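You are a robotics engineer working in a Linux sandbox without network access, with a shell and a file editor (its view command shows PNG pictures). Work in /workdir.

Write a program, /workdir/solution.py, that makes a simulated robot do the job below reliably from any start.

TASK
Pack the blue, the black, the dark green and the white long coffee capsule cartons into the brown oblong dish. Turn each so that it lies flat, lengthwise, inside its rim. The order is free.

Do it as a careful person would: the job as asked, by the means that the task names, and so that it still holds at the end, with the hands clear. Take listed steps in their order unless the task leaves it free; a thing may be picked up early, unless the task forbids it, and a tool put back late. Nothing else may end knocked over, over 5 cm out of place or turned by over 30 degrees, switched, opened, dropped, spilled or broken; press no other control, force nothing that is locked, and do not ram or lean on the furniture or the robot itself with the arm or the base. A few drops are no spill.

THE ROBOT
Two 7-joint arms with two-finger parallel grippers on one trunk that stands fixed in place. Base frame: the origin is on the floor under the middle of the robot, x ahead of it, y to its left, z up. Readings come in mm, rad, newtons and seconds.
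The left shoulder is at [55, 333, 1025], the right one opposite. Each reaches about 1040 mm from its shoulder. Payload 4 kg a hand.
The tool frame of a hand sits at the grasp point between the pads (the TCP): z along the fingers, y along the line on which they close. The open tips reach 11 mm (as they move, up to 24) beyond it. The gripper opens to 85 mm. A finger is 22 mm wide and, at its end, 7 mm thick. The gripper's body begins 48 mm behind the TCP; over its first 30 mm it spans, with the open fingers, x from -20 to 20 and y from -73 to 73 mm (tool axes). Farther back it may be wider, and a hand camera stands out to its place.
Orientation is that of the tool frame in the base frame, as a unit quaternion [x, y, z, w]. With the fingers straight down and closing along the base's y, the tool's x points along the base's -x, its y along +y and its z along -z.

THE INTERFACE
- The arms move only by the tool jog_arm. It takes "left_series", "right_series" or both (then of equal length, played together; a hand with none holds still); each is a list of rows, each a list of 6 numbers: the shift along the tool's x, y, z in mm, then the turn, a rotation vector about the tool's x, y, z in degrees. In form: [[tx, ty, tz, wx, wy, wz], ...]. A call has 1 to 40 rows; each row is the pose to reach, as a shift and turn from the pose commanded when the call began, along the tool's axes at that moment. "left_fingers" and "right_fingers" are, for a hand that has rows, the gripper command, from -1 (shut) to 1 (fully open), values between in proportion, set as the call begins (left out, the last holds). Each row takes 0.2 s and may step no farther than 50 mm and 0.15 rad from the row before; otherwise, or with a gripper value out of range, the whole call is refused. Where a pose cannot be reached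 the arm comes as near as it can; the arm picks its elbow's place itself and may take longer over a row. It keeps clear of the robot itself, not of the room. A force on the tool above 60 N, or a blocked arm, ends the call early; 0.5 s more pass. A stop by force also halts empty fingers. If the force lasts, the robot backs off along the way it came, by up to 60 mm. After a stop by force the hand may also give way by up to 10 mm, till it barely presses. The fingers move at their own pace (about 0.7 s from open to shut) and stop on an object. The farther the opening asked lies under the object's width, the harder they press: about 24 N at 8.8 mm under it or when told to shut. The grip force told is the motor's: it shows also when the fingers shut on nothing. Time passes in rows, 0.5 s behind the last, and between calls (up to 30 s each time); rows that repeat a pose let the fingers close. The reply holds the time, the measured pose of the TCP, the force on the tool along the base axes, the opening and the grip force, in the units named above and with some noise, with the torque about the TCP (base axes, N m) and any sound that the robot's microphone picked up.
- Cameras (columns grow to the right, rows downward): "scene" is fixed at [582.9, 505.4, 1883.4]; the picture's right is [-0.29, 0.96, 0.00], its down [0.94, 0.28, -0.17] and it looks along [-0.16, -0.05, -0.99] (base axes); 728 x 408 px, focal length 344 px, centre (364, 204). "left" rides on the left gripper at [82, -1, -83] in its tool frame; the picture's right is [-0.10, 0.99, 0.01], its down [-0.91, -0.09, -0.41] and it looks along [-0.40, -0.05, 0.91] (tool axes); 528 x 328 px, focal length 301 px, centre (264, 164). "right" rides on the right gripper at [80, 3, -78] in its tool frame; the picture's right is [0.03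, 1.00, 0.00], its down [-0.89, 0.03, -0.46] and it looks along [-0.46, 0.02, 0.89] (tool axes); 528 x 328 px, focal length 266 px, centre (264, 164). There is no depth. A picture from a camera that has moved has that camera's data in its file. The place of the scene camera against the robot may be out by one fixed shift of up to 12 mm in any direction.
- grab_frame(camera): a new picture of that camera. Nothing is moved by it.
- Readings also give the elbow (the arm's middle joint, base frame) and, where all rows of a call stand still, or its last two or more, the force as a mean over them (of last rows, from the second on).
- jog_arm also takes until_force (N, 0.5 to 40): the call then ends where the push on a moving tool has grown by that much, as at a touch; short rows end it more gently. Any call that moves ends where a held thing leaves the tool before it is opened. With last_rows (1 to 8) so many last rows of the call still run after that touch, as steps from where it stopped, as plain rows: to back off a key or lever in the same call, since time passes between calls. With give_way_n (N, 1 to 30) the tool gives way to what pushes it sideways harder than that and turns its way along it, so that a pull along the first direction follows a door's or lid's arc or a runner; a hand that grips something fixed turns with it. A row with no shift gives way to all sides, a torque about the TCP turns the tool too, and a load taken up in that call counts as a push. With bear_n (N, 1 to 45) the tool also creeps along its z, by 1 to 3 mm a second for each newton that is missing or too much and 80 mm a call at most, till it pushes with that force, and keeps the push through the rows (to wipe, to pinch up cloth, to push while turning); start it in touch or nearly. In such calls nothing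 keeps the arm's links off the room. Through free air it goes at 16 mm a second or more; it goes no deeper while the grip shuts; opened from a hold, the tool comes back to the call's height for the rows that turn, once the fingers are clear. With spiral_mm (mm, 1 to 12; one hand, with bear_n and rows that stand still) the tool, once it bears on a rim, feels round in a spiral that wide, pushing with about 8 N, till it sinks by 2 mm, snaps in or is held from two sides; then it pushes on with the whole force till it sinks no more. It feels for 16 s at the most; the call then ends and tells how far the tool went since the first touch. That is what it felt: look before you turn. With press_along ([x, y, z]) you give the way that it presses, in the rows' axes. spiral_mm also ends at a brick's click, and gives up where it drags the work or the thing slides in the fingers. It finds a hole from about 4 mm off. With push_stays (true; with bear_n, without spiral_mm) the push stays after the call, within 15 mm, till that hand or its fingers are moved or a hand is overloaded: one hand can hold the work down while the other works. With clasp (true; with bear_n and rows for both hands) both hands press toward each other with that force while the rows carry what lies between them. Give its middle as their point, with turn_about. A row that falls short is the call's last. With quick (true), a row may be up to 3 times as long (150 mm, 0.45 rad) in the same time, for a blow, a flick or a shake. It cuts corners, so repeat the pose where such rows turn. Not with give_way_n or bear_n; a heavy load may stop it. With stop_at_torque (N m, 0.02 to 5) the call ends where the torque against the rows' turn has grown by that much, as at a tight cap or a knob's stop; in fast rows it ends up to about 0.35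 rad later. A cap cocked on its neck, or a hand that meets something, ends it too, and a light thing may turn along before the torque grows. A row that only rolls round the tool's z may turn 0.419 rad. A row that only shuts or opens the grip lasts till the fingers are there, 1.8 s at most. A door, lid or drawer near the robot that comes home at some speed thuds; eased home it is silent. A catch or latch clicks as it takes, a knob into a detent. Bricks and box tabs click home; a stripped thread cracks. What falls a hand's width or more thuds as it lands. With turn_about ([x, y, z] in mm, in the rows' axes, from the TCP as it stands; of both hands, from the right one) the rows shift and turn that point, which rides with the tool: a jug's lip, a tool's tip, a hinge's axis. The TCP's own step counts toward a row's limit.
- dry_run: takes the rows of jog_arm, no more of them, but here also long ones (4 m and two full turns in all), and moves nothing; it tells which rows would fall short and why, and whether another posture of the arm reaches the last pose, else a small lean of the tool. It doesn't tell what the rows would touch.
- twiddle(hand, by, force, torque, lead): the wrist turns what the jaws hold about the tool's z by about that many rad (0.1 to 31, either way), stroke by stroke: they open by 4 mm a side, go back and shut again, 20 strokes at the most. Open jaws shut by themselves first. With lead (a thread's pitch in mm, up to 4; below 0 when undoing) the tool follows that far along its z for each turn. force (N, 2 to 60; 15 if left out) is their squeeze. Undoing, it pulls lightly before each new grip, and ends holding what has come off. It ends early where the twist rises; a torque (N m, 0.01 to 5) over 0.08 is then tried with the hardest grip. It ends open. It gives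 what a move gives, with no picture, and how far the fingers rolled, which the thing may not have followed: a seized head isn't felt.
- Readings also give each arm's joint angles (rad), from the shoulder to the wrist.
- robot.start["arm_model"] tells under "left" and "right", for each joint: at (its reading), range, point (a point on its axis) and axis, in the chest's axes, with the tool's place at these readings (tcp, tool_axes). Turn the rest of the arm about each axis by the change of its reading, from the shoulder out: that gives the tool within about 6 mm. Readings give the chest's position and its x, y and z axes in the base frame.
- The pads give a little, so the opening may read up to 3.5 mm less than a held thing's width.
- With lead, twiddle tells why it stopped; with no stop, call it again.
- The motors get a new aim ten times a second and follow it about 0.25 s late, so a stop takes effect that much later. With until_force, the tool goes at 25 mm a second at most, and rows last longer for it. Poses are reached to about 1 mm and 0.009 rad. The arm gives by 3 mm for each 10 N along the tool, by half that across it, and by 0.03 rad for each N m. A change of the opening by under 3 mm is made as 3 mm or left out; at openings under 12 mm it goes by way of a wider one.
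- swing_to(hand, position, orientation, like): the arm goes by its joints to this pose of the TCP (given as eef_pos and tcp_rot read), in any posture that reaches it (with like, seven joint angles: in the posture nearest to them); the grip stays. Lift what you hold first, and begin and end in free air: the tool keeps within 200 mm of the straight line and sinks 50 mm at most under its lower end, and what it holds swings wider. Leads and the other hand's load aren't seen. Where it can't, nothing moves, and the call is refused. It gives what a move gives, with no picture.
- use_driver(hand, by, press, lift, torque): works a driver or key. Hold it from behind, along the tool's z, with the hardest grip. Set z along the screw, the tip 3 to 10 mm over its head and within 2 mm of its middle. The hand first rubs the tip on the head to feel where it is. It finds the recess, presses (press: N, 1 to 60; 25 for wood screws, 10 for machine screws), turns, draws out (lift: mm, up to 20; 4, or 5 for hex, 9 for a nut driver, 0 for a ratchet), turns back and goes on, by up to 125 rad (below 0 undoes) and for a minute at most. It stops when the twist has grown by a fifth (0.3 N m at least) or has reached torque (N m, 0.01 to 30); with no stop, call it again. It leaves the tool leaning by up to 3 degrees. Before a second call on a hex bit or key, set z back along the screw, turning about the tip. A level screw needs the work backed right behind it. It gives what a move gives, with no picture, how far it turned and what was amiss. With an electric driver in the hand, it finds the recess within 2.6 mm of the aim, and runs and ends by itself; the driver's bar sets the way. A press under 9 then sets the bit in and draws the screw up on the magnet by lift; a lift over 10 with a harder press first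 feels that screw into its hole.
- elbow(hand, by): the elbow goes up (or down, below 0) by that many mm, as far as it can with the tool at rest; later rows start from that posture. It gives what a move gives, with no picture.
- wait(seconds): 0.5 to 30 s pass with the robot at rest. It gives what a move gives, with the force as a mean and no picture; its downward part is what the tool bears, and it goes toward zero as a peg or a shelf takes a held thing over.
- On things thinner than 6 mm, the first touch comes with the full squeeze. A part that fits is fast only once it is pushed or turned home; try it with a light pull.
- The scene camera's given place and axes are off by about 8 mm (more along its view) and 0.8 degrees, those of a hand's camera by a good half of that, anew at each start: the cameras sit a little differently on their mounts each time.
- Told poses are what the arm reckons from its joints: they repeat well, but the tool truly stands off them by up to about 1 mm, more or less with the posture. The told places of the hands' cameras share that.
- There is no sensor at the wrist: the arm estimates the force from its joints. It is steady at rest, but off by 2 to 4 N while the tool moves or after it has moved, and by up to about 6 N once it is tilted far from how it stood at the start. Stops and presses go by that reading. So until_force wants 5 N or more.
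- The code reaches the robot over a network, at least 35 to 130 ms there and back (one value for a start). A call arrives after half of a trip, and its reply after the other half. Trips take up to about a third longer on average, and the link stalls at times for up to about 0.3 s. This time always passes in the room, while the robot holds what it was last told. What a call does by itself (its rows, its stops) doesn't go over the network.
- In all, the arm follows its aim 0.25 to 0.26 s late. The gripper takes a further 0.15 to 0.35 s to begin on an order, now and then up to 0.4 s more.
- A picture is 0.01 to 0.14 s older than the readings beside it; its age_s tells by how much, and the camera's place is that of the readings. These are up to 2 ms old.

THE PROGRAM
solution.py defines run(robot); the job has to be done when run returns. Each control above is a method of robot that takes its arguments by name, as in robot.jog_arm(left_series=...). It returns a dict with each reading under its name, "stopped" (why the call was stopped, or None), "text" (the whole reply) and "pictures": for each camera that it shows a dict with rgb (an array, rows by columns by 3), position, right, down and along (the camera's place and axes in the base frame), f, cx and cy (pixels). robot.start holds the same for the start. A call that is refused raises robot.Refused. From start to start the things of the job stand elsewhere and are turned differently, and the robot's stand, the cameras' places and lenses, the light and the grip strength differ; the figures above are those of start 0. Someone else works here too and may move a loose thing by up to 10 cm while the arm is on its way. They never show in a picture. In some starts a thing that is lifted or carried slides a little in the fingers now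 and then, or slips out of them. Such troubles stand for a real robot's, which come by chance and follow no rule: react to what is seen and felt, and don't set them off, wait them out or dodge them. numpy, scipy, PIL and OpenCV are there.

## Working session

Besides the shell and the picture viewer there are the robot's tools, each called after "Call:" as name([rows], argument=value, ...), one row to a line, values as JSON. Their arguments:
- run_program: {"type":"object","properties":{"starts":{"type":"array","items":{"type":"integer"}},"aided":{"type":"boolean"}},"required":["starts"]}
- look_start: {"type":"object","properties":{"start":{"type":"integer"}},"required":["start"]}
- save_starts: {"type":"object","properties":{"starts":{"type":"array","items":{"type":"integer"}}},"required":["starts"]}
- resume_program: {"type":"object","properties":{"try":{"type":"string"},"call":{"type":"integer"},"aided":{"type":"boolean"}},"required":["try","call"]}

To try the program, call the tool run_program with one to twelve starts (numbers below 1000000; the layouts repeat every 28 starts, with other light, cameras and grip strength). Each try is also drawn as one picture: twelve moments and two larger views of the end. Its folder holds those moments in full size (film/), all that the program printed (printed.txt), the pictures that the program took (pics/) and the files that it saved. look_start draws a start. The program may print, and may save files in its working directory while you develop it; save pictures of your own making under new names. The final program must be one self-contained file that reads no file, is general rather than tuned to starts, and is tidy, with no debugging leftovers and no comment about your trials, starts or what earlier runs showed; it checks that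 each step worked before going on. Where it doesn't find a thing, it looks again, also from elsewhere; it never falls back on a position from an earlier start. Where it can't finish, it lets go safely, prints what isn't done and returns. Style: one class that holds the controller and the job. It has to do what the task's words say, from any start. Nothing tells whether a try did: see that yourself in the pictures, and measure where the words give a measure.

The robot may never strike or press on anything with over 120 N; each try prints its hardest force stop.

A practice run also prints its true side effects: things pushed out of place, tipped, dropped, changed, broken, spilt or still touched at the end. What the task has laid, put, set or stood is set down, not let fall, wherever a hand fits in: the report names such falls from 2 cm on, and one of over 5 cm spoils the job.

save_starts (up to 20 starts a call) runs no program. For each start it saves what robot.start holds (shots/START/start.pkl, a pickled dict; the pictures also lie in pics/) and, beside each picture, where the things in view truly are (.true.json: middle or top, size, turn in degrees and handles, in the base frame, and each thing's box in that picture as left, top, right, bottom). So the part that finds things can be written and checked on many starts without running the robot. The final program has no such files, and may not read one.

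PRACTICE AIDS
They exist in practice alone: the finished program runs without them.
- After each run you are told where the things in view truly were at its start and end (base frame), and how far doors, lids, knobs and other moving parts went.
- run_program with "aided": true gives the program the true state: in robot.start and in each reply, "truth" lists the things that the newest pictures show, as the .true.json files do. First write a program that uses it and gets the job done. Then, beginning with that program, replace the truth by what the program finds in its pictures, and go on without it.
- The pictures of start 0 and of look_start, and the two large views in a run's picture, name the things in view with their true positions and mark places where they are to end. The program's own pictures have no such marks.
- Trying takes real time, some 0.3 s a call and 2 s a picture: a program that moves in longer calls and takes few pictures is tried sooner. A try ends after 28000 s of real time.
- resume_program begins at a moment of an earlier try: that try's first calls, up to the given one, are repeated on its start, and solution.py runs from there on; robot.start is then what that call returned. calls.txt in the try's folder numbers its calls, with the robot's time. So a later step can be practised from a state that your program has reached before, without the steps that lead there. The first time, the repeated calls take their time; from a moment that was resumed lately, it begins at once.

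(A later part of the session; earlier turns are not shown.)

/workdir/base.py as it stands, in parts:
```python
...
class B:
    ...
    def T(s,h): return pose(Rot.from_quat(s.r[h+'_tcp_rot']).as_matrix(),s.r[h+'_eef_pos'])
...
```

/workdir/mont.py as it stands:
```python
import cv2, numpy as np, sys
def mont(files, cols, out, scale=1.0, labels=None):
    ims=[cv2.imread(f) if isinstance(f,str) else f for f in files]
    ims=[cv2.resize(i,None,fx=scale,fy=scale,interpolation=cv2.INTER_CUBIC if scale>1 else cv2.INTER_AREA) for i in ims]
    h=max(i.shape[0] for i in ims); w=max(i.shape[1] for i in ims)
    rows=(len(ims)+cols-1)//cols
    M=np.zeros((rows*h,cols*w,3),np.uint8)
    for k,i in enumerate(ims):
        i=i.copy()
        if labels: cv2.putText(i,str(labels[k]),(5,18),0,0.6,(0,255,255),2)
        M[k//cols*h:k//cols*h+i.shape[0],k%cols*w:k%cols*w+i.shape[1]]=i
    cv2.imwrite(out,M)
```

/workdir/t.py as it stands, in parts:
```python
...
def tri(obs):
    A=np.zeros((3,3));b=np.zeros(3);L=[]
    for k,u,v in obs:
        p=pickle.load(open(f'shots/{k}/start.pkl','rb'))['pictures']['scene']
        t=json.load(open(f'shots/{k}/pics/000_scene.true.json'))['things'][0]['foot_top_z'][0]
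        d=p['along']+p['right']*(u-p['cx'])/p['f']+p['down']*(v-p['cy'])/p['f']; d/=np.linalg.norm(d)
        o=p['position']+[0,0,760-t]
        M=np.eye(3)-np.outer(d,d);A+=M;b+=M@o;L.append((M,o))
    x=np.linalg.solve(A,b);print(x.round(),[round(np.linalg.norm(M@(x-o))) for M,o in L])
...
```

View /workdir/v/m0.png

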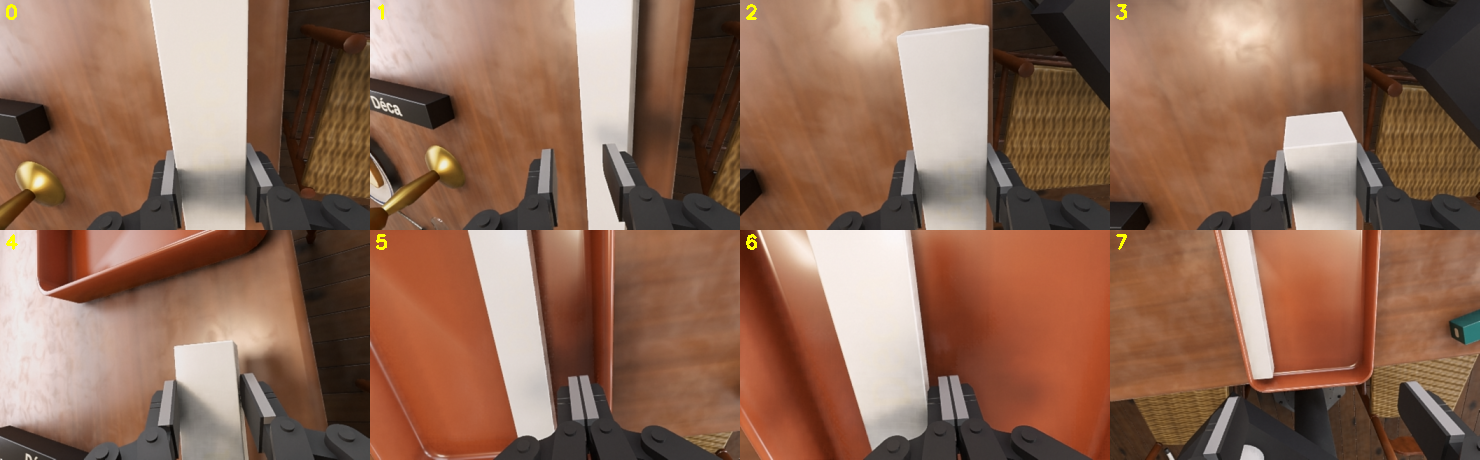

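```bash
cd /workdir; mkdir -p src; cat > src/a_geo.py <<'E'
"""Pack four long coffee capsule cartons into an oblong dish, flat and lengthwise.

Things are found by matching their outlines to edges in the pictures. All sightings
are adjusted together, which also yields the table's height, the true sizes and the
errors of the cameras. Lengths are in mm, angles in degrees, poses are 4 x 4 matrices.
A thing's frame sits at its middle, with x along its length and z up.
"""
from itertools import product
from types import SimpleNamespace

import cv2
import numpy as np
from scipy.spatial.transform import Rotation

# Nominal measures: first guesses, refined from the pictures.
TABLE_HEIGHT = 760.0
SIZES = {"carton": (260.0, 36.0, 36.0), "dish": (300.0, 220.0, 55.0)}
WALL = 6.0              # thickness of the dish's wall and floor
CORNER = 26.0           # outer radius of the dish's corners
COLOURS = ("blue", "black", "dark green", "white")
HANDS = ("left", "right")
FINGER = 13.5           # thickness of a finger with its bracket
#CONSTANTS

# ---------------------------------------------------------------- geometry

def shift(x=0.0, y=0.0, z=0.0):
    pose = np.eye(4)
    pose[:3, 3] = x, y, z
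    return pose


def turn(axis, angle):
    i, j = {"x": (1, 2), "y": (2, 0), "z": (0, 1)}[axis]
    cos, sin = np.cos(np.radians(angle)), np.sin(np.radians(angle))
    pose = np.eye(4)
    pose[[i, i, j, j], [i, j, i, j]] = cos, -sin, sin, cos
    return pose


def motion(steps):
    """Poses from rows of a shift and a rotation vector."""
    steps = np.asarray(steps, float)
    poses = np.tile(np.eye(4), steps.shape[:-1] + (1, 1))
    poses[..., :3, :3] = Rotation.from_rotvec(steps[..., 3:], degrees=True).as_matrix()
    poses[..., :3, 3] = steps[..., :3]
    return poses


def step_between(start, end):
    """The shift and rotation vector that lead from one pose to another, in the first one's axes."""
    step = np.linalg.inv(start) @ end
    return np.r_[step[:3, 3], Rotation.from_matrix(step[:3, :3]).as_rotvec(degrees=True)]


def apply(pose, points):
    return points @ np.swapaxes(pose[..., :3, :3], -1, -2) + pose[..., None, :3, 3]


def local(pose, points):
    return (points - pose[:3, 3]) @ pose[:3, :3]


def heading(vector):
    return np.degrees(np.arctan2(vector[1], vector[0]))


def wrap(angle, period=360.0):
    return (angle + period / 2) % period - period / 2


def apart(one, other):
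    return np.linalg.norm(one[:3, 3] - other[:3, 3])


def box_points(low, high, spacing=np.inf):
    """Points on the surface of a box; only its corners unless a spacing is given."""
    ticks = [np.linspace(a, b, 2 + int(abs(b - a) / spacing)) for a, b in zip(low, high)]
    points = np.stack(np.meshgrid(*ticks), -1).reshape(-1, 3)
    return points[((points == low) | (points == high)).any(1)]


def box_distance(points, half):
    """Signed distance from a box (or rectangle) about the origin."""
    beyond = np.abs(points) - half
    return np.linalg.norm(np.maximum(beyond, 0), axis=-1) + np.minimum(beyond.max(-1), 0)


def wall_distance(points, size):
    """Signed distance from the wall of a dish about the origin."""
    outside = box_distance(points[:, :2], size[:2] / 2 - CORNER) - CORNER
    return box_distance(np.c_[outside + WALL / 2, points[:, 2]], [WALL / 2, size[2] / 2])


def tip_length(opening):
    """How far the finger tips, which swing on parallel links, reach beyond the TCP."""
    return np.sqrt(57.0 ** 2 - (opening / 2 - 5) ** 2) - 32.5


def hand_boxes(opening):
    """The hand as boxes in the tool frame: first the eight of the fingers, then the rest."""
    gap, tip = opening / 2, tip_length(opening)
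    finger = [(11, gap, gap + 7, tip - 38, tip),
              (8, gap + 7, gap + FINGER, tip - 42, tip - 8),
              (16, gap - 2, gap + 16, tip - 60, tip - 38),
              (12, gap + 10, gap + 36, tip - 70, tip - 43)]
    boxes = [((-x, side * inner, back), (x, side * outer, front))
             for side in (-1, 1) for x, inner, outer, back, front in finger]
    return boxes + [((-20, -73, -90), (20, 73, -48)), ((-38, -38, -150), (38, 38, -76)),
                    ((38, -30, -120), (105, 30, -70))]

E
cat > src/b_vis.py <<'E'

# ---------------------------------------------------------------- vision

DIRECTIONS = 18         # edge directions that are told apart


def project(view, points, camera=None):
    seen = local(view.camera if camera is None else camera, points)
    return seen[..., :2] * view.focal / np.maximum(seen[..., 2:], 1.0) + view.centre


def on_level(view, pixels, height):
    """Where the rays through these pixels meet a level plane."""
    rays = (pixels - view.centre) / view.focal @ view.camera[:3, :2].T + view.camera[:3, 2]
    eye = view.camera[:3, 3]
    return eye + rays * (height - eye[2]) / np.minimum(rays[..., 2:], -1e-3)


def lookup(image, pixels):
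    """Row and column indices of the nearest pixels, and whether these lie in the image."""
    index = np.rint(pixels).astype(int)
    inside = np.clip(index, 2, [image.shape[1] - 3, image.shape[0] - 3])
    return inside[..., 1], inside[..., 0], (inside == index).all(-1)


def edge_maps(lab, spread):
    """For each direction, how surely (0 to 1) an edge runs that way near each pixel."""
    smooth = cv2.GaussianBlur(lab, (0, 0), 0.8)
    gx, gy = (cv2.Scharr(smooth, -1, *order) / 32 for order in ((1, 0), (0, 1)))
    cos = cv2.GaussianBlur((gy * gy - gx * gx).sum(2), (0, 0), 0.8)
    sin = cv2.GaussianBlur(-2 * (gx * gy).sum(2), (0, 0), 0.8)
    power = np.hypot(cos, sin)
    sure = power / (power + max(2.0, 8 * np.median(power)))
    sure *= power > 0.3 * cv2.dilate(power, np.ones((3, 3)))
    angle = np.degrees(np.arctan2(sin, cos)) / 2
    maps = []
    for k in range(DIRECTIONS):
        fitting = sure * np.exp(-(wrap(angle - k * 180 / DIRECTIONS, 180) / 16) ** 4)
        nearby = cv2.dilate(fitting, np.ones((spread, spread)))
        maps.append(np.maximum(fitting, 0.8 * nearby))
    return np.array(maps)


def line_segments(lab):
    detector = cv2.createLineSegmentDetector()
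    found = [np.zeros((0, 2, 2))]
    for channel in (2.55 * lab[..., 0], 128 + 1.5 * lab[..., 1], 128 + 1.5 * lab[..., 2]):
        lines = detector.detect(np.clip(channel, 0, 255).astype(np.uint8))[0]
        if lines is not None:
            found.append(lines.reshape(-1, 2, 2))
    return np.concatenate(found)


def make_outline(kind):
    """Points on the edges of a thing, in half sizes, with each one's direction and side."""
    rows = []
    for axis, first, second in product(range(3), (-1, 1), (-1, 1)):
        if kind == "dish" and (axis == 2 or second < 0):
            continue
        span, count = {"dish": ((0.8, 20), (0.74, 15)),
                       "carton": ((0.96, 24), (0.6, 4), (0.5, 2))}[kind][axis]
        for place in np.linspace(-span, span, count):
            side = (first > 0) + 2 * (axis > 0)
            rows.append((*np.insert([float(first), second], axis, place), axis, side))
    rows = np.array(rows)
    return SimpleNamespace(unit=rows[:, :3], along=np.eye(3)[rows[:, 3].astype(int)],
                           sides=np.eye(4)[rows[:, 4].astype(int)])


OUTLINES = {kind: make_outline(kind) for kind in SIZES}


def behind_box(points, eye, half):
    """Which points a box about the origin hides from the eye."""
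    ray = eye - points + 1e-9
    one, other = (-half - points) / ray, (half - points) / ray
    enter, leave = np.minimum(one, other).max(-1), np.maximum(one, other).min(-1)
    return (enter < leave) & (leave > 0) & (enter < 1)


def behind_dish(points, eye, half):
    """Which points the wall of a dish about the origin hides from the eye."""
    ray = eye - points
    at_rim = points + ray * (half[2] - points[..., 2:]) / ray[..., 2:]
    through_mouth = (np.abs(at_rim[..., :2]) < half[:2] - WALL - 1).all(-1)
    within = (np.abs(points[..., :2]) < half[:2]).all(-1)
    return behind_box(points, eye, half) & ~(within & through_mouth)


def outline_in(view, kind, size, poses, screens):
    """Pixels, directions and weights of an outline at several poses, and which points are in sight.

    The screens are (kind, size, pose) of things that may hide it."""
    outline = OUTLINES[kind]
    eye = view.camera[:3, 3]
    points = apply(poses, outline.unit * size / 2)
    pixels = project(view, points)
    along = project(view, apply(poses, outline.unit * size / 2 + outline.along)) - pixels
    length = np.linalg.norm(along, axis=-1) + 1e-9
    weight = np.ones(length.shape)
    if kind == "carton":
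        viewpoint = apply(np.linalg.inv(poses), eye[None])
        faces = ((viewpoint * outline.unit > size / 2) & (outline.along == 0)).sum(-1)
        weight = np.array([0.0, 1.0, 0.35])[faces] * (length * (outline.along @ size) > 6)
    row, column, in_sight = lookup(view.covered, pixels)
    in_sight &= view.covered[row, column] == 0
    for other_kind, other_size, other_pose in screens:
        hides = behind_dish if other_kind == "dish" else behind_box
        half = other_size / 2 - (0.0 if other_kind == "dish" else 2.0)
        in_sight &= ~hides(local(other_pose, points), local(other_pose, eye), half)
    return pixels, along / length[..., None], weight, in_sight


def support(view, kind, size, poses, screens):
    """How well (0 to 1) edges bear out all four sides at each pose, and the share in sight."""
    pixels, along, weight, in_sight = outline_in(view, kind, size, poses, screens)
    row, column, _ = lookup(view.covered, pixels)
    direction = np.rint(np.arctan2(along[..., 1], along[..., 0]) * DIRECTIONS / np.pi).astype(int)
    evidence = view.edges[direction % DIRECTIONS, row, column]
    sides = OUTLINES[kind].sides
    seen, unseen = (weight * in_sight) @ sides, 0.25 * (weight * ~in_sight) @ sides + 1e-3
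    by_side = ((evidence * weight * in_sight) @ sides + 0.4 * unseen) / (seen + unseen)
    score = np.exp(np.log(by_side + 0.03) @ [0.32, 0.32, 0.18, 0.18])
    return score, in_sight[:, OUTLINES[kind].unit[:, 2] == 1].mean(1)


def edge_points(view, kind, size, pose, screens, reach):
    """Points of an outline, each with the nearest clear edge within so many pixels across it."""
    pixels, along, weight, in_sight = (a[0] for a in outline_in(view, kind, size, pose[None], screens))
    normal = along[:, ::-1] * [1, -1]
    offsets = np.arange(-reach - 1.5, reach + 1.6, 0.5)
    grid = (pixels[:, None, None] + normal[:, None, None] * offsets[:, None, None]
            + along[:, None, None] * np.arange(-2.0, 3.0)[:, None])
    strips = cv2.remap(view.lab, grid.reshape(len(grid), -1, 2).astype(np.float32), None,
                       cv2.INTER_CUBIC, borderMode=cv2.BORDER_REPLICATE)
    profile = strips.reshape(*grid.shape[:3], 3).mean(2)
    slope = np.linalg.norm(profile[:, 2:] - profile[:, :-2], axis=-1)
    before, here, after, offsets = slope[:, :-2], slope[:, 1:-1], slope[:, 2:], offsets[2:-2]
    merit = here * (here >= before) * (here > after) * np.exp(-(offsets / reach) ** 2)
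    best = np.arange(len(merit)), merit.argmax(1)
    fraction = (after - before)[best] / np.maximum(2 * (2 * here - before - after)[best], 1e-6)
    found = pixels + normal * (offsets[best[1]] + fraction)[:, None]
    weight = weight * in_sight * (merit[best] > 1.0) * here[best] ** 2 / (here[best] ** 2 + 16)
    used = weight > 0.05
    return SimpleNamespace(unit=OUTLINES[kind].unit[used], pixels=found[used],
                           normal=normal[used], weight=weight[used])


def misfit(view, edges, size, pose, camera=None):
    """Distances in pixels from an outline to the edges found for it."""
    pixels = project(view, apply(pose, edges.unit * size / 2), camera)
    return ((pixels - edges.pixels) * edges.normal).sum(-1)


def snap(view, kind, size, pose, screens, freedom):
    """Pull a pose onto the edges; freedom is its uncertainty along and about its own axes."""
    freedom = np.asarray(freedom, float)
    change = np.zeros(6)
    for reach in (3.0, 2.0) if view.name == "scene" else (6.0, 4.0, 2.5):
        edges = edge_points(view, kind, size, pose @ motion(change * freedom), screens, reach)
        for _ in range(3):
            trials = change + np.vstack([np.zeros(6), 0.01 * np.eye(6)])
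            errors = misfit(view, edges, size, pose @ motion(trials * freedom))
            slopes = (errors[1:] - errors[0]) / 0.01
            weighted = slopes * edges.weight / (1 + (2 * errors[0] / reach) ** 2)
            change -= np.linalg.solve(weighted @ slopes.T + 4 * np.eye(6), weighted @ errors[0] + 4 * change)
    return pose @ motion(change * freedom)


def guesses(view, kind, size, level):
    """Poses of a thing standing on a level that put one of its long edges on a line of the picture."""
    length, width, height = size
    rows = [np.zeros((0, 6))]
    for edge_height in (level + height, level) if kind == "carton" else (level + height,):
        for start, end in on_level(view, view.lines, edge_height)[..., :2]:
            span = np.linalg.norm(end - start)
            if not 0.2 * length < span < 1.2 * length:
                continue
            along, middle = (end - start) / span, (start + end) / 2
            away = np.array([-along[1], along[0]])
            away *= np.sign(away @ (middle - view.camera[:2, 3]))
            slack = abs(length - span) / 2 + 10
            places = middle + np.arange(-slack, slack, 4.0)[:, None] * along
            for side in (1, -1) if edge_height > level else (1,):
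                rest = np.tile([level + height / 2, 0, 0, heading(along)], (len(places), 1))
                rows.append(np.c_[places + side * away * width / 2, rest])
    return motion(np.concatenate(rows))


def colours_at(view, points):
    """The Lab colours at those points that are in sight."""
    row, column, inside = lookup(view.covered, project(view, points))
    return view.lab[row, column][inside & (view.covered[row, column] == 0)]


def warmth(colours):
    """How far colours lean to the browns of the table and the dish."""
    return (0.7 * colours[:, 1] + 0.7 * colours[:, 2]) / (colours[:, 0] + 25)


def lid_colours(view, size, pose):
    unit = np.array(list(product(np.linspace(-0.9, 0.9, 19), (-0.6, 0.0, 0.6), [1.0])))
    return colours_at(view, apply(pose, unit * size / 2))


def find(view, kind, size, poses, screens, freedom, count):
    """The best distinct matches among guessed poses, as (score, pose), the best first."""
    scores = np.zeros(len(poses))
    for first in range(0, len(poses), 1000):
        scores[first:first + 1000] = support(view, kind, size, poses[first:first + 1000], screens)[0]
    matches = []
    while len(matches) < count and len(poses) and scores.max() > 0.25:
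        best = poses[scores.argmax()]
        pose = snap(view, kind, size, best, screens, freedom)
        matches.append((support(view, kind, size, pose[None], screens)[0][0], pose))
        alike = ((np.abs(local(best, poses[:, :3, 3])[:, :2]) < [size[0] / 2, 10]).all(1)
                 & (np.abs(poses[:, :3, 0] @ best[:3, 0]) > 0.98))
        poses, scores = poses[~alike], scores[~alike]
    return sorted(matches, key=lambda match: -match[0])

E
cat > tv.py <<'E'
exec(open('src/a_geo.py').read()+open('src/b_vis.py').read())
import pickle,json,os,sys,time
from mont import mont
def mkview(p,name):
    cam=np.eye(4); cam[:3,:3]=Rotation.from_matrix(np.c_[p['right'],p['down'],p['along']]).as_matrix(); cam[:3,3]=p['position']
    lab=cv2.cvtColor(p['rgb'].astype(np.float32)/255,cv2.COLOR_RGB2Lab)*np.float32([1,1.5,1.5])
    return SimpleNamespace(name=name,camera=cam,focal=p['f'],centre=np.array([p['cx'],p['cy']])-.5,lab=lab,edges=edge_maps(lab,3 if name=='scene' else 5),lines=line_segments(lab),covered=np.zeros(lab.shape[:2],np.uint8))
def draw(im,v,kind,size,pose,col,sc=1):
    px,al,w,ins=outline_in(v,kind,size,pose[None],[])
    for p in px[0][w[0]>0]: cv2.circle(im,tuple(np.rint((p+.5)*sc-.5).astype(int).clip(-9999,9999).tolist()),1,col,-1)
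if __name__=='__main__':
  for k in sorted(map(int,os.listdir('shots'))):
    s=pickle.load(open(f'shots/{k}/start.pkl','rb')); t=json.load(open(f'shots/{k}/pics/000_scene.true.json'))['things']
    t0=time.time(); v=mkview(s['pictures']['scene'],'scene'); o='%2d'%k
    for kind,n in (('dish',2),('carton',8)):
        size=np.array(SIZES[kind]); g=guesses(v,kind,size,760)
        tr=[np.array(x.get('top',x.get('centre'))) for x in t if ('top' in x if kind=='dish' else 'coffee' in x['name'])]
        o+=' |'
        for sc,p in find(v,kind,size,g,[],[8,5,8,0,0,3],n)[:6]:
            e=min(np.linalg.norm(x[:2]-p[:2,3]) for x in tr)
            o+=' %.2f%s'%(sc,'(%2d)'%e if e<45 else '(XX)')
            if kind=='carton': o+='w%+.1f'%np.median(warmth(lid_colours(v,size,p)))
    print(o,len(g),'%.1fs'%(time.time()-t0))
E
python3 tv.py
```

```text
 0 | 0.89(16) 0.60(XX) | 0.96(12)w-0.3 0.94( 9)w-0.4 0.93(15)w-0.0 0.88(18)w+0.1 0.87(19)w+0.1 0.53(XX)w+0.4 56827 2.2s
 1 | 0.98( 7) 0.81(13) | 1.00( 3)w-0.0 0.97(12)w-0.5 0.92( 3)w-0.0 0.86(11)w+0.0 0.70(19)w-0.5 0.53(XX)w+0.6 39768 1.5s
 2 | 0.93(15) 0.58(XX) | 0.98(13)w-0.4 0.96(13)w+0.0 0.95(15)w-0.4 0.95(13)w-0.3 0.86(15)w+0.0 0.58(XX)w+0.5 59969 1.9s
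 3 | 0.97(19) 0.69(XX) | 0.98(16)w-0.4 0.98(17)w-0.4 0.96(17)w-0.4 0.94(19)w+0.1 0.84(18)w+0.1 0.52(XX)w+0.6 38095 1.4s
 4 | 0.64(XX) 0.56(XX) | 0.96(16)w-0.4 0.96(17)w-0.3 0.94(16)w+0.1 0.92(18)w+0.1 0.65(XX)w+0.4 0.59(XX)w+0.5 28634 1.1s
 5 | 0.93(29) 0.87(17) | 0.98(23)w-0.5 0.90(41)w-0.0 0.77(29)w+0.0 0.73(XX)w-0.4 0.63(XX)w+0.4 0.60(XX)w+0.4 66467 2.1s
 6 | 0.93( 9) 0.84( 4) | 0.99( 8)w+0.0 0.95(10)w-0.2 0.94(11)w-0.2 0.88( 4)w+0.1 0.61(XX)w+0.5 0.53(XX)w+1.0 60493 2.0s
 7 | 0.88(23) 0.82(23) | 0.98(26)w-0.4 0.98(26)w-0.5 0.93(26)w+0.1 0.89(26)w-0.2 0.84(26)w+0.1 0.54(XX)w+1.1 74245 2.3s
 8 | 0.95(13) 0.59(XX) | 0.97( 7)w-0.5 0.93(15)w-0.5 0.92(12)w-0.0 0.80( 5)w-0.0 0.54(XX)w-0.1 0.53(XX)w+1.0 66782 2.1s
 9 | 0.93(12) 0.56(XX) | 0.97( 7)w+0.0 0.92( 5)w-0.1 0.91( 6)w-0.1 0.90(12)w+0.1 0.83( 4)w-0.1 0.69(11)w-0.3 72434 2.3s
10 | 0.93(37) 0.64(XX) | 0.95(40)w-0.4 0.94(43)w-0.4 0.87(42)w+0.0 0.87(39)w-0.4 0.77(37)w+0.0 0.68(37)w-0.3 78913 2.5s
11 | 0.97( 9) 0.63(17) | 0.96( 4)w-0.4 0.93(20)w-0.4 0.87(12)w+0.0 0.85( 3)w+0.1 0.50(XX)w+0.5 0.50(XX)w+0.1 19737 0.9s
12 | 0.83(17) 0.53(XX) | 0.96( 6)w-0.0 0.93(25)w-0.4 0.93(27)w-0.4 0.93(13)w-0.3 0.93( 8)w-0.4 0.89( 5)w-0.4 65865 2.1s
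13 | 0.86( 4) 0.77( 6) | 0.98( 5)w+0.0 0.95( 7)w-0.5 0.92( 3)w-0.4 0.82( 8)w+0.1 0.72(20)w-0.5 0.61(XX)w+1.0 49505 1.6s
14 | 0.98( 8) 0.91(14) | 0.98(10)w+0.0 0.97( 4)w-0.4 0.75(12)w+0.1 0.71(15)w-0.3 0.61(XX)w+0.3 0.55(XX)w+0.3 28578 1.1s
15 | 0.94( 6) 0.93( 8) | 0.97( 6)w-0.5 0.96(15)w+0.0 0.95(13)w-0.1 0.91( 2)w+0.2 0.87( 3)w-0.4 0.65(XX)w+0.6 68457 2.1s
16 | 0.76(20) 0.69(XX) | 0.98(18)w-0.4 0.97(23)w-0.0 0.85(21)w+0.1 0.66(XX)w+0.3 0.60(XX)w+0.1 0.59(XX)w+0.5 58878 1.8s
17 | 0.92(29) 0.74(36) | 0.98(28)w-0.4 0.95(29)w+0.0 0.92(35)w-0.3 0.78(29)w+0.1 0.72(20)w-0.3 0.60(XX)w+0.5 60499 1.9s
18 | 0.99(19) 0.68(XX) | 0.98(16)w-0.4 0.95(23)w-0.4 0.88(23)w+0.1 0.87(19)w+0.1 0.66(24)w-0.4 0.60(XX)w+0.6 27553 1.1s
19 | 0.91( 8) 0.73( 5) | 0.97(11)w+0.0 0.95( 9)w-0.4 0.93(12)w-0.3 0.92(14)w-0.3 0.87(14)w-0.3 0.87(10)w+0.1 47214 1.6s
20 | 0.88( 9) 0.55(XX) | 0.97(11)w-0.4 0.90(12)w-0.4 0.86(11)w+0.0 0.77(12)w+0.0 0.54(XX)w+0.4 0.53(XX)w-0.0 32723 1.2s
21 | 0.76(13) 0.63(XX) | 0.96( 5)w-0.4 0.95( 8)w-0.4 0.91(22)w+0.1 0.91(27)w+0.0 0.55(XX)w+1.0 0.51(XX)w+1.0 41107 1.4s
22 | 0.97( 5) 0.69(25) | 0.99( 1)w+0.0 0.96( 4)w-0.4 0.95( 2)w-0.3 0.86( 3)w+0.1 0.69(11)w-0.4 0.51(XX)w+0.5 47797 1.6s
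23 | 0.93(17) 0.57(XX) | 0.97(17)w-0.3 0.93(16)w-0.4 0.93(17)w+0.1 0.88(17)w+0.1 0.78(17)w-0.4 0.60(XX)w+0.9 46641 1.6s
24 | 0.97(19) 0.97(18) | 0.92(20)w-0.4 0.92(23)w-0.1 0.88(16)w-0.1 0.78(29)w-0.1 0.56(XX)w+0.7 0.56(XX)w+0.1 63879 2.0s
25 | 0.93(14) 0.54(XX) | 0.94(18)w-0.0 0.93(17)w-0.3 0.92(14)w+0.0 0.60(XX)w+0.4 0.52(13)w-0.5 0.48(XX)w+0.6 26246 1.1s
26 | 0.92(16) 0.52(XX) | 0.95(12)w-0.5 0.93(11)w-0.0 0.93(12)w-0.4 0.92(15)w-0.4 0.84(15)w-0.0 0.61(XX)w+1.0 67243 2.1s
27 | 0.95(20) 0.56(XX) | 0.96(18)w-0.4 0.96(21)w-0.4 0.95(17)w-0.4 0.88(16)w+0.0 0.88(16)w+0.0 0.87(22)w+0.0 56674 1.8s
28 | 0.90( 7) 0.90( 7) | 0.96(14)w+0.1 0.96( 5)w-0.2 0.96( 4)w-0.2 0.95( 3)w-0.2 0.94( 9)w-0.2 0.88(13)w+0.2 83971 2.5s
29 | 0.91( 5) 0.57(XX) | 0.98( 9)w-0.6 0.96( 5)w-0.1 0.91( 8)w-0.1 0.86( 5)w-0.3 0.56(XX)w+0.3 0.54(XX)w+0.3 50921 1.7s
30 | 0.92(17) 0.91(16) | 0.99(14)w-0.4 0.96(14)w-0.4 0.94(14)w+0.0 0.88(16)w-0.1 0.61(XX)w+0.9 0.58(XX)w+0.8 56391 1.8s
31 | 0.77(11) 0.74( 5) | 0.94(13)w+0.1 0.93( 9)w+0.1 0.88(13)w-0.1 0.85(12)w+0.1 0.85(11)w+0.0 0.85( 5)w+0.1 71961 2.2s
32 | 0.98( 7) 0.63(XX) | 0.99( 7)w-0.4 0.96( 8)w+0.0 0.95( 8)w-0.4 0.89( 8)w+0.1 0.58(XX)w+0.5 0.56(XX)w+0.5 25886 1.0s
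33 | 0.94(25) 0.82(23) | 0.97(35)w+0.1 0.97(21)w-0.4 0.95(35)w-0.3 0.78(20)w+0.1 0.63(XX)w+0.5 0.56(XX)w+0.6 57708 1.8s
43 | 0.96(11) 0.92(16) | 0.96(17)w-0.0 0.95(13)w-0.5 0.94(15)w-0.4 0.94(14)w-0.5 0.81(10)w-0.0 0.56(XX)w+0.4 57436 1.8s
45 | 0.97( 7) 0.60(XX) | 0.99( 8)w+0.0 0.97( 5)w-0.4 0.96( 7)w-0.4 0.95( 9)w-0.4 0.77(14)w-0.4 0.77( 7)w+0.0 59519 2.0s
61 | 0.94(19) 0.54(XX) | 0.97(20)w-0.3 0.95(16)w-0.3 0.93(16)w+0.0 0.91(18)w+0.1 0.67(XX)w+1.0 0.61(XX)w+1.0 47991 1.6s
71 | 0.71(21) 0.61(XX) | 0.90(24)w-0.4 0.81(26)w-0.1 0.54(XX)w+0.0 0.52(XX)w+0.4 0.51(XX)w+0.3 0.50(XX)w+0.8 46262 1.6s
73 | 0.91(10) 0.61(XX) | 0.98( 7)w-0.4 0.95( 9)w-0.0 0.94(10)w-0.4 0.76( 6)w+0.1 0.71(14)w-0.3 0.67(XX)w+0.2 63077 2.0s
89 | 0.94( 3) 0.66(XX) | 0.95( 6)w-0.3 0.95( 5)w-0.4 0.91( 7)w+0.0 0.83( 4)w+0.1 0.65(XX)w+1.0 0.59(XX)w+1.0 46234 1.5s
```

```bash
cd /workdir; grep -n -B1 -A3 "TRUTH --- 28" runs/004_start0/printed.txt | cut -c1-420; cat > t.py <<'E'
exec(open('src/a_geo.py').read())
import json
def ok(S,T,Dm=724,el=11):
    W=T[:3,3]-309.5*T[:3,2]; d=W-S; D=np.linalg.norm(d)
    if not 255<D<Dm: return False
    a,b=420,315
    e=np.arctan2(d[2],np.hypot(*d[:2]))+np.arccos((a*a+D*D-b*b)/(2*a*D))
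    return np.degrees(e)>el
for k in range(28):
    t=json.load(open(f'shots/{k}/pics/000_scene.true.json'))['things']
    for x in t:
        if 'coffee' not in x['name']: continue
        C=shift(*x['centre'])@turn('z',x['yaw']+90); res=[]
        for sy in (330,-330):
            best=None
            for roll,pitch,s,e,rs in product(range(0,41,4),(0,10,18,26,34,42,50),(0,35,70,105),(0,180),(1,-1)):
                G=C@turn('z',e)@turn('x',roll*rs)@shift(s,0,20)@turn('y',pitch)@turn('x',180)
                if ok(np.array([60,sy,1025]),G) and ok(np.array([60,sy,1025]),shift(z=60)@G): best=(roll,pitch,s);break
            res.append(best)
        if not any(r and r[0]==0 and r[1]<30 for r in res): print(k,x['centre'],res)
E
python3 t.py
```

```text
20-TRUTH before [145.0, 633.0, 776.0] -132.0 0 [758.0, 794.0] in tool [ 0.9 -3.9 67.9  1. ] [[469.0, 496.0, 764.0]] 52.0 0.1 [1.0, 1.8, -0.7] [0.0, 0.24, -0.19]
21:TRUTH --- 28 0 0 29
22-go left [129.3 615.6 841.1] err [ 0.5  1.9 -0.6] [-8.98  0.08 -0.08] None F [-1.2, 0.5, -0.3] w 52.0 0.0 q [-2.082, 0.34, -0.637, 2.527, -0.031, 0.073, 2.264] t 29.3 [] 2.3
23-go left [145. 633. 797.] err [-14.2 -15.3  42.6] [-8.62  0.32 -0.1 ] None F [-0.3, 2.0, 0.7] w 52.0 0.1 q [-2.098, 0.351, -0.649, 2.531, -0.031, 0.061, 2.269] t 30.1 [] 1.6
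24-TRUTH down [145.0, 633.0, 776.0] -132.0 0 [758.0, 794.0] in tool [-0.1  1.4 66.9  1. ] [[469.0, 496.0, 764.0]] 52.0 0.1 [-0.3, 2.0, 0.7] [-0.12, 0.12, -0.12]
2 [811.0, -206.0, 776.0] [(0, 34, 105), (8, 0, 35)]
5 [988.0, -210.0, 786.0] [None, (20, 34, 105)]
5 [894.0, 415.0, 786.0] [(24, 0, 0), None]
8 [848.0, 239.0, 783.0] [(8, 26, 105), (40, 10, 105)]
9 [536.0, -885.0, 769.0] [None, (4, 0, 0)]
11 [465.0, 1007.0, 771.0] [(16, 0, 0), None]
14 [859.0, 156.0, 782.0] [(4, 26, 105), (36, 10, 105)]
15 [602.0, 911.0, 785.0] [(8, 10, 105), None]
15 [1021.0, 501.0, 785.0] [(8, 50, 105), None]
17 [931.0, 457.0, 783.0] [(16, 34, 105), None]
20 [961.0, 656.0, 774.0] [(32, 18, 105), None]
22 [851.0, 478.0, 784.0] [(20, 0, 0), None]
24 [903.0, -67.0, 787.0] [(16, 42, 105), (32, 0, 0)]
```

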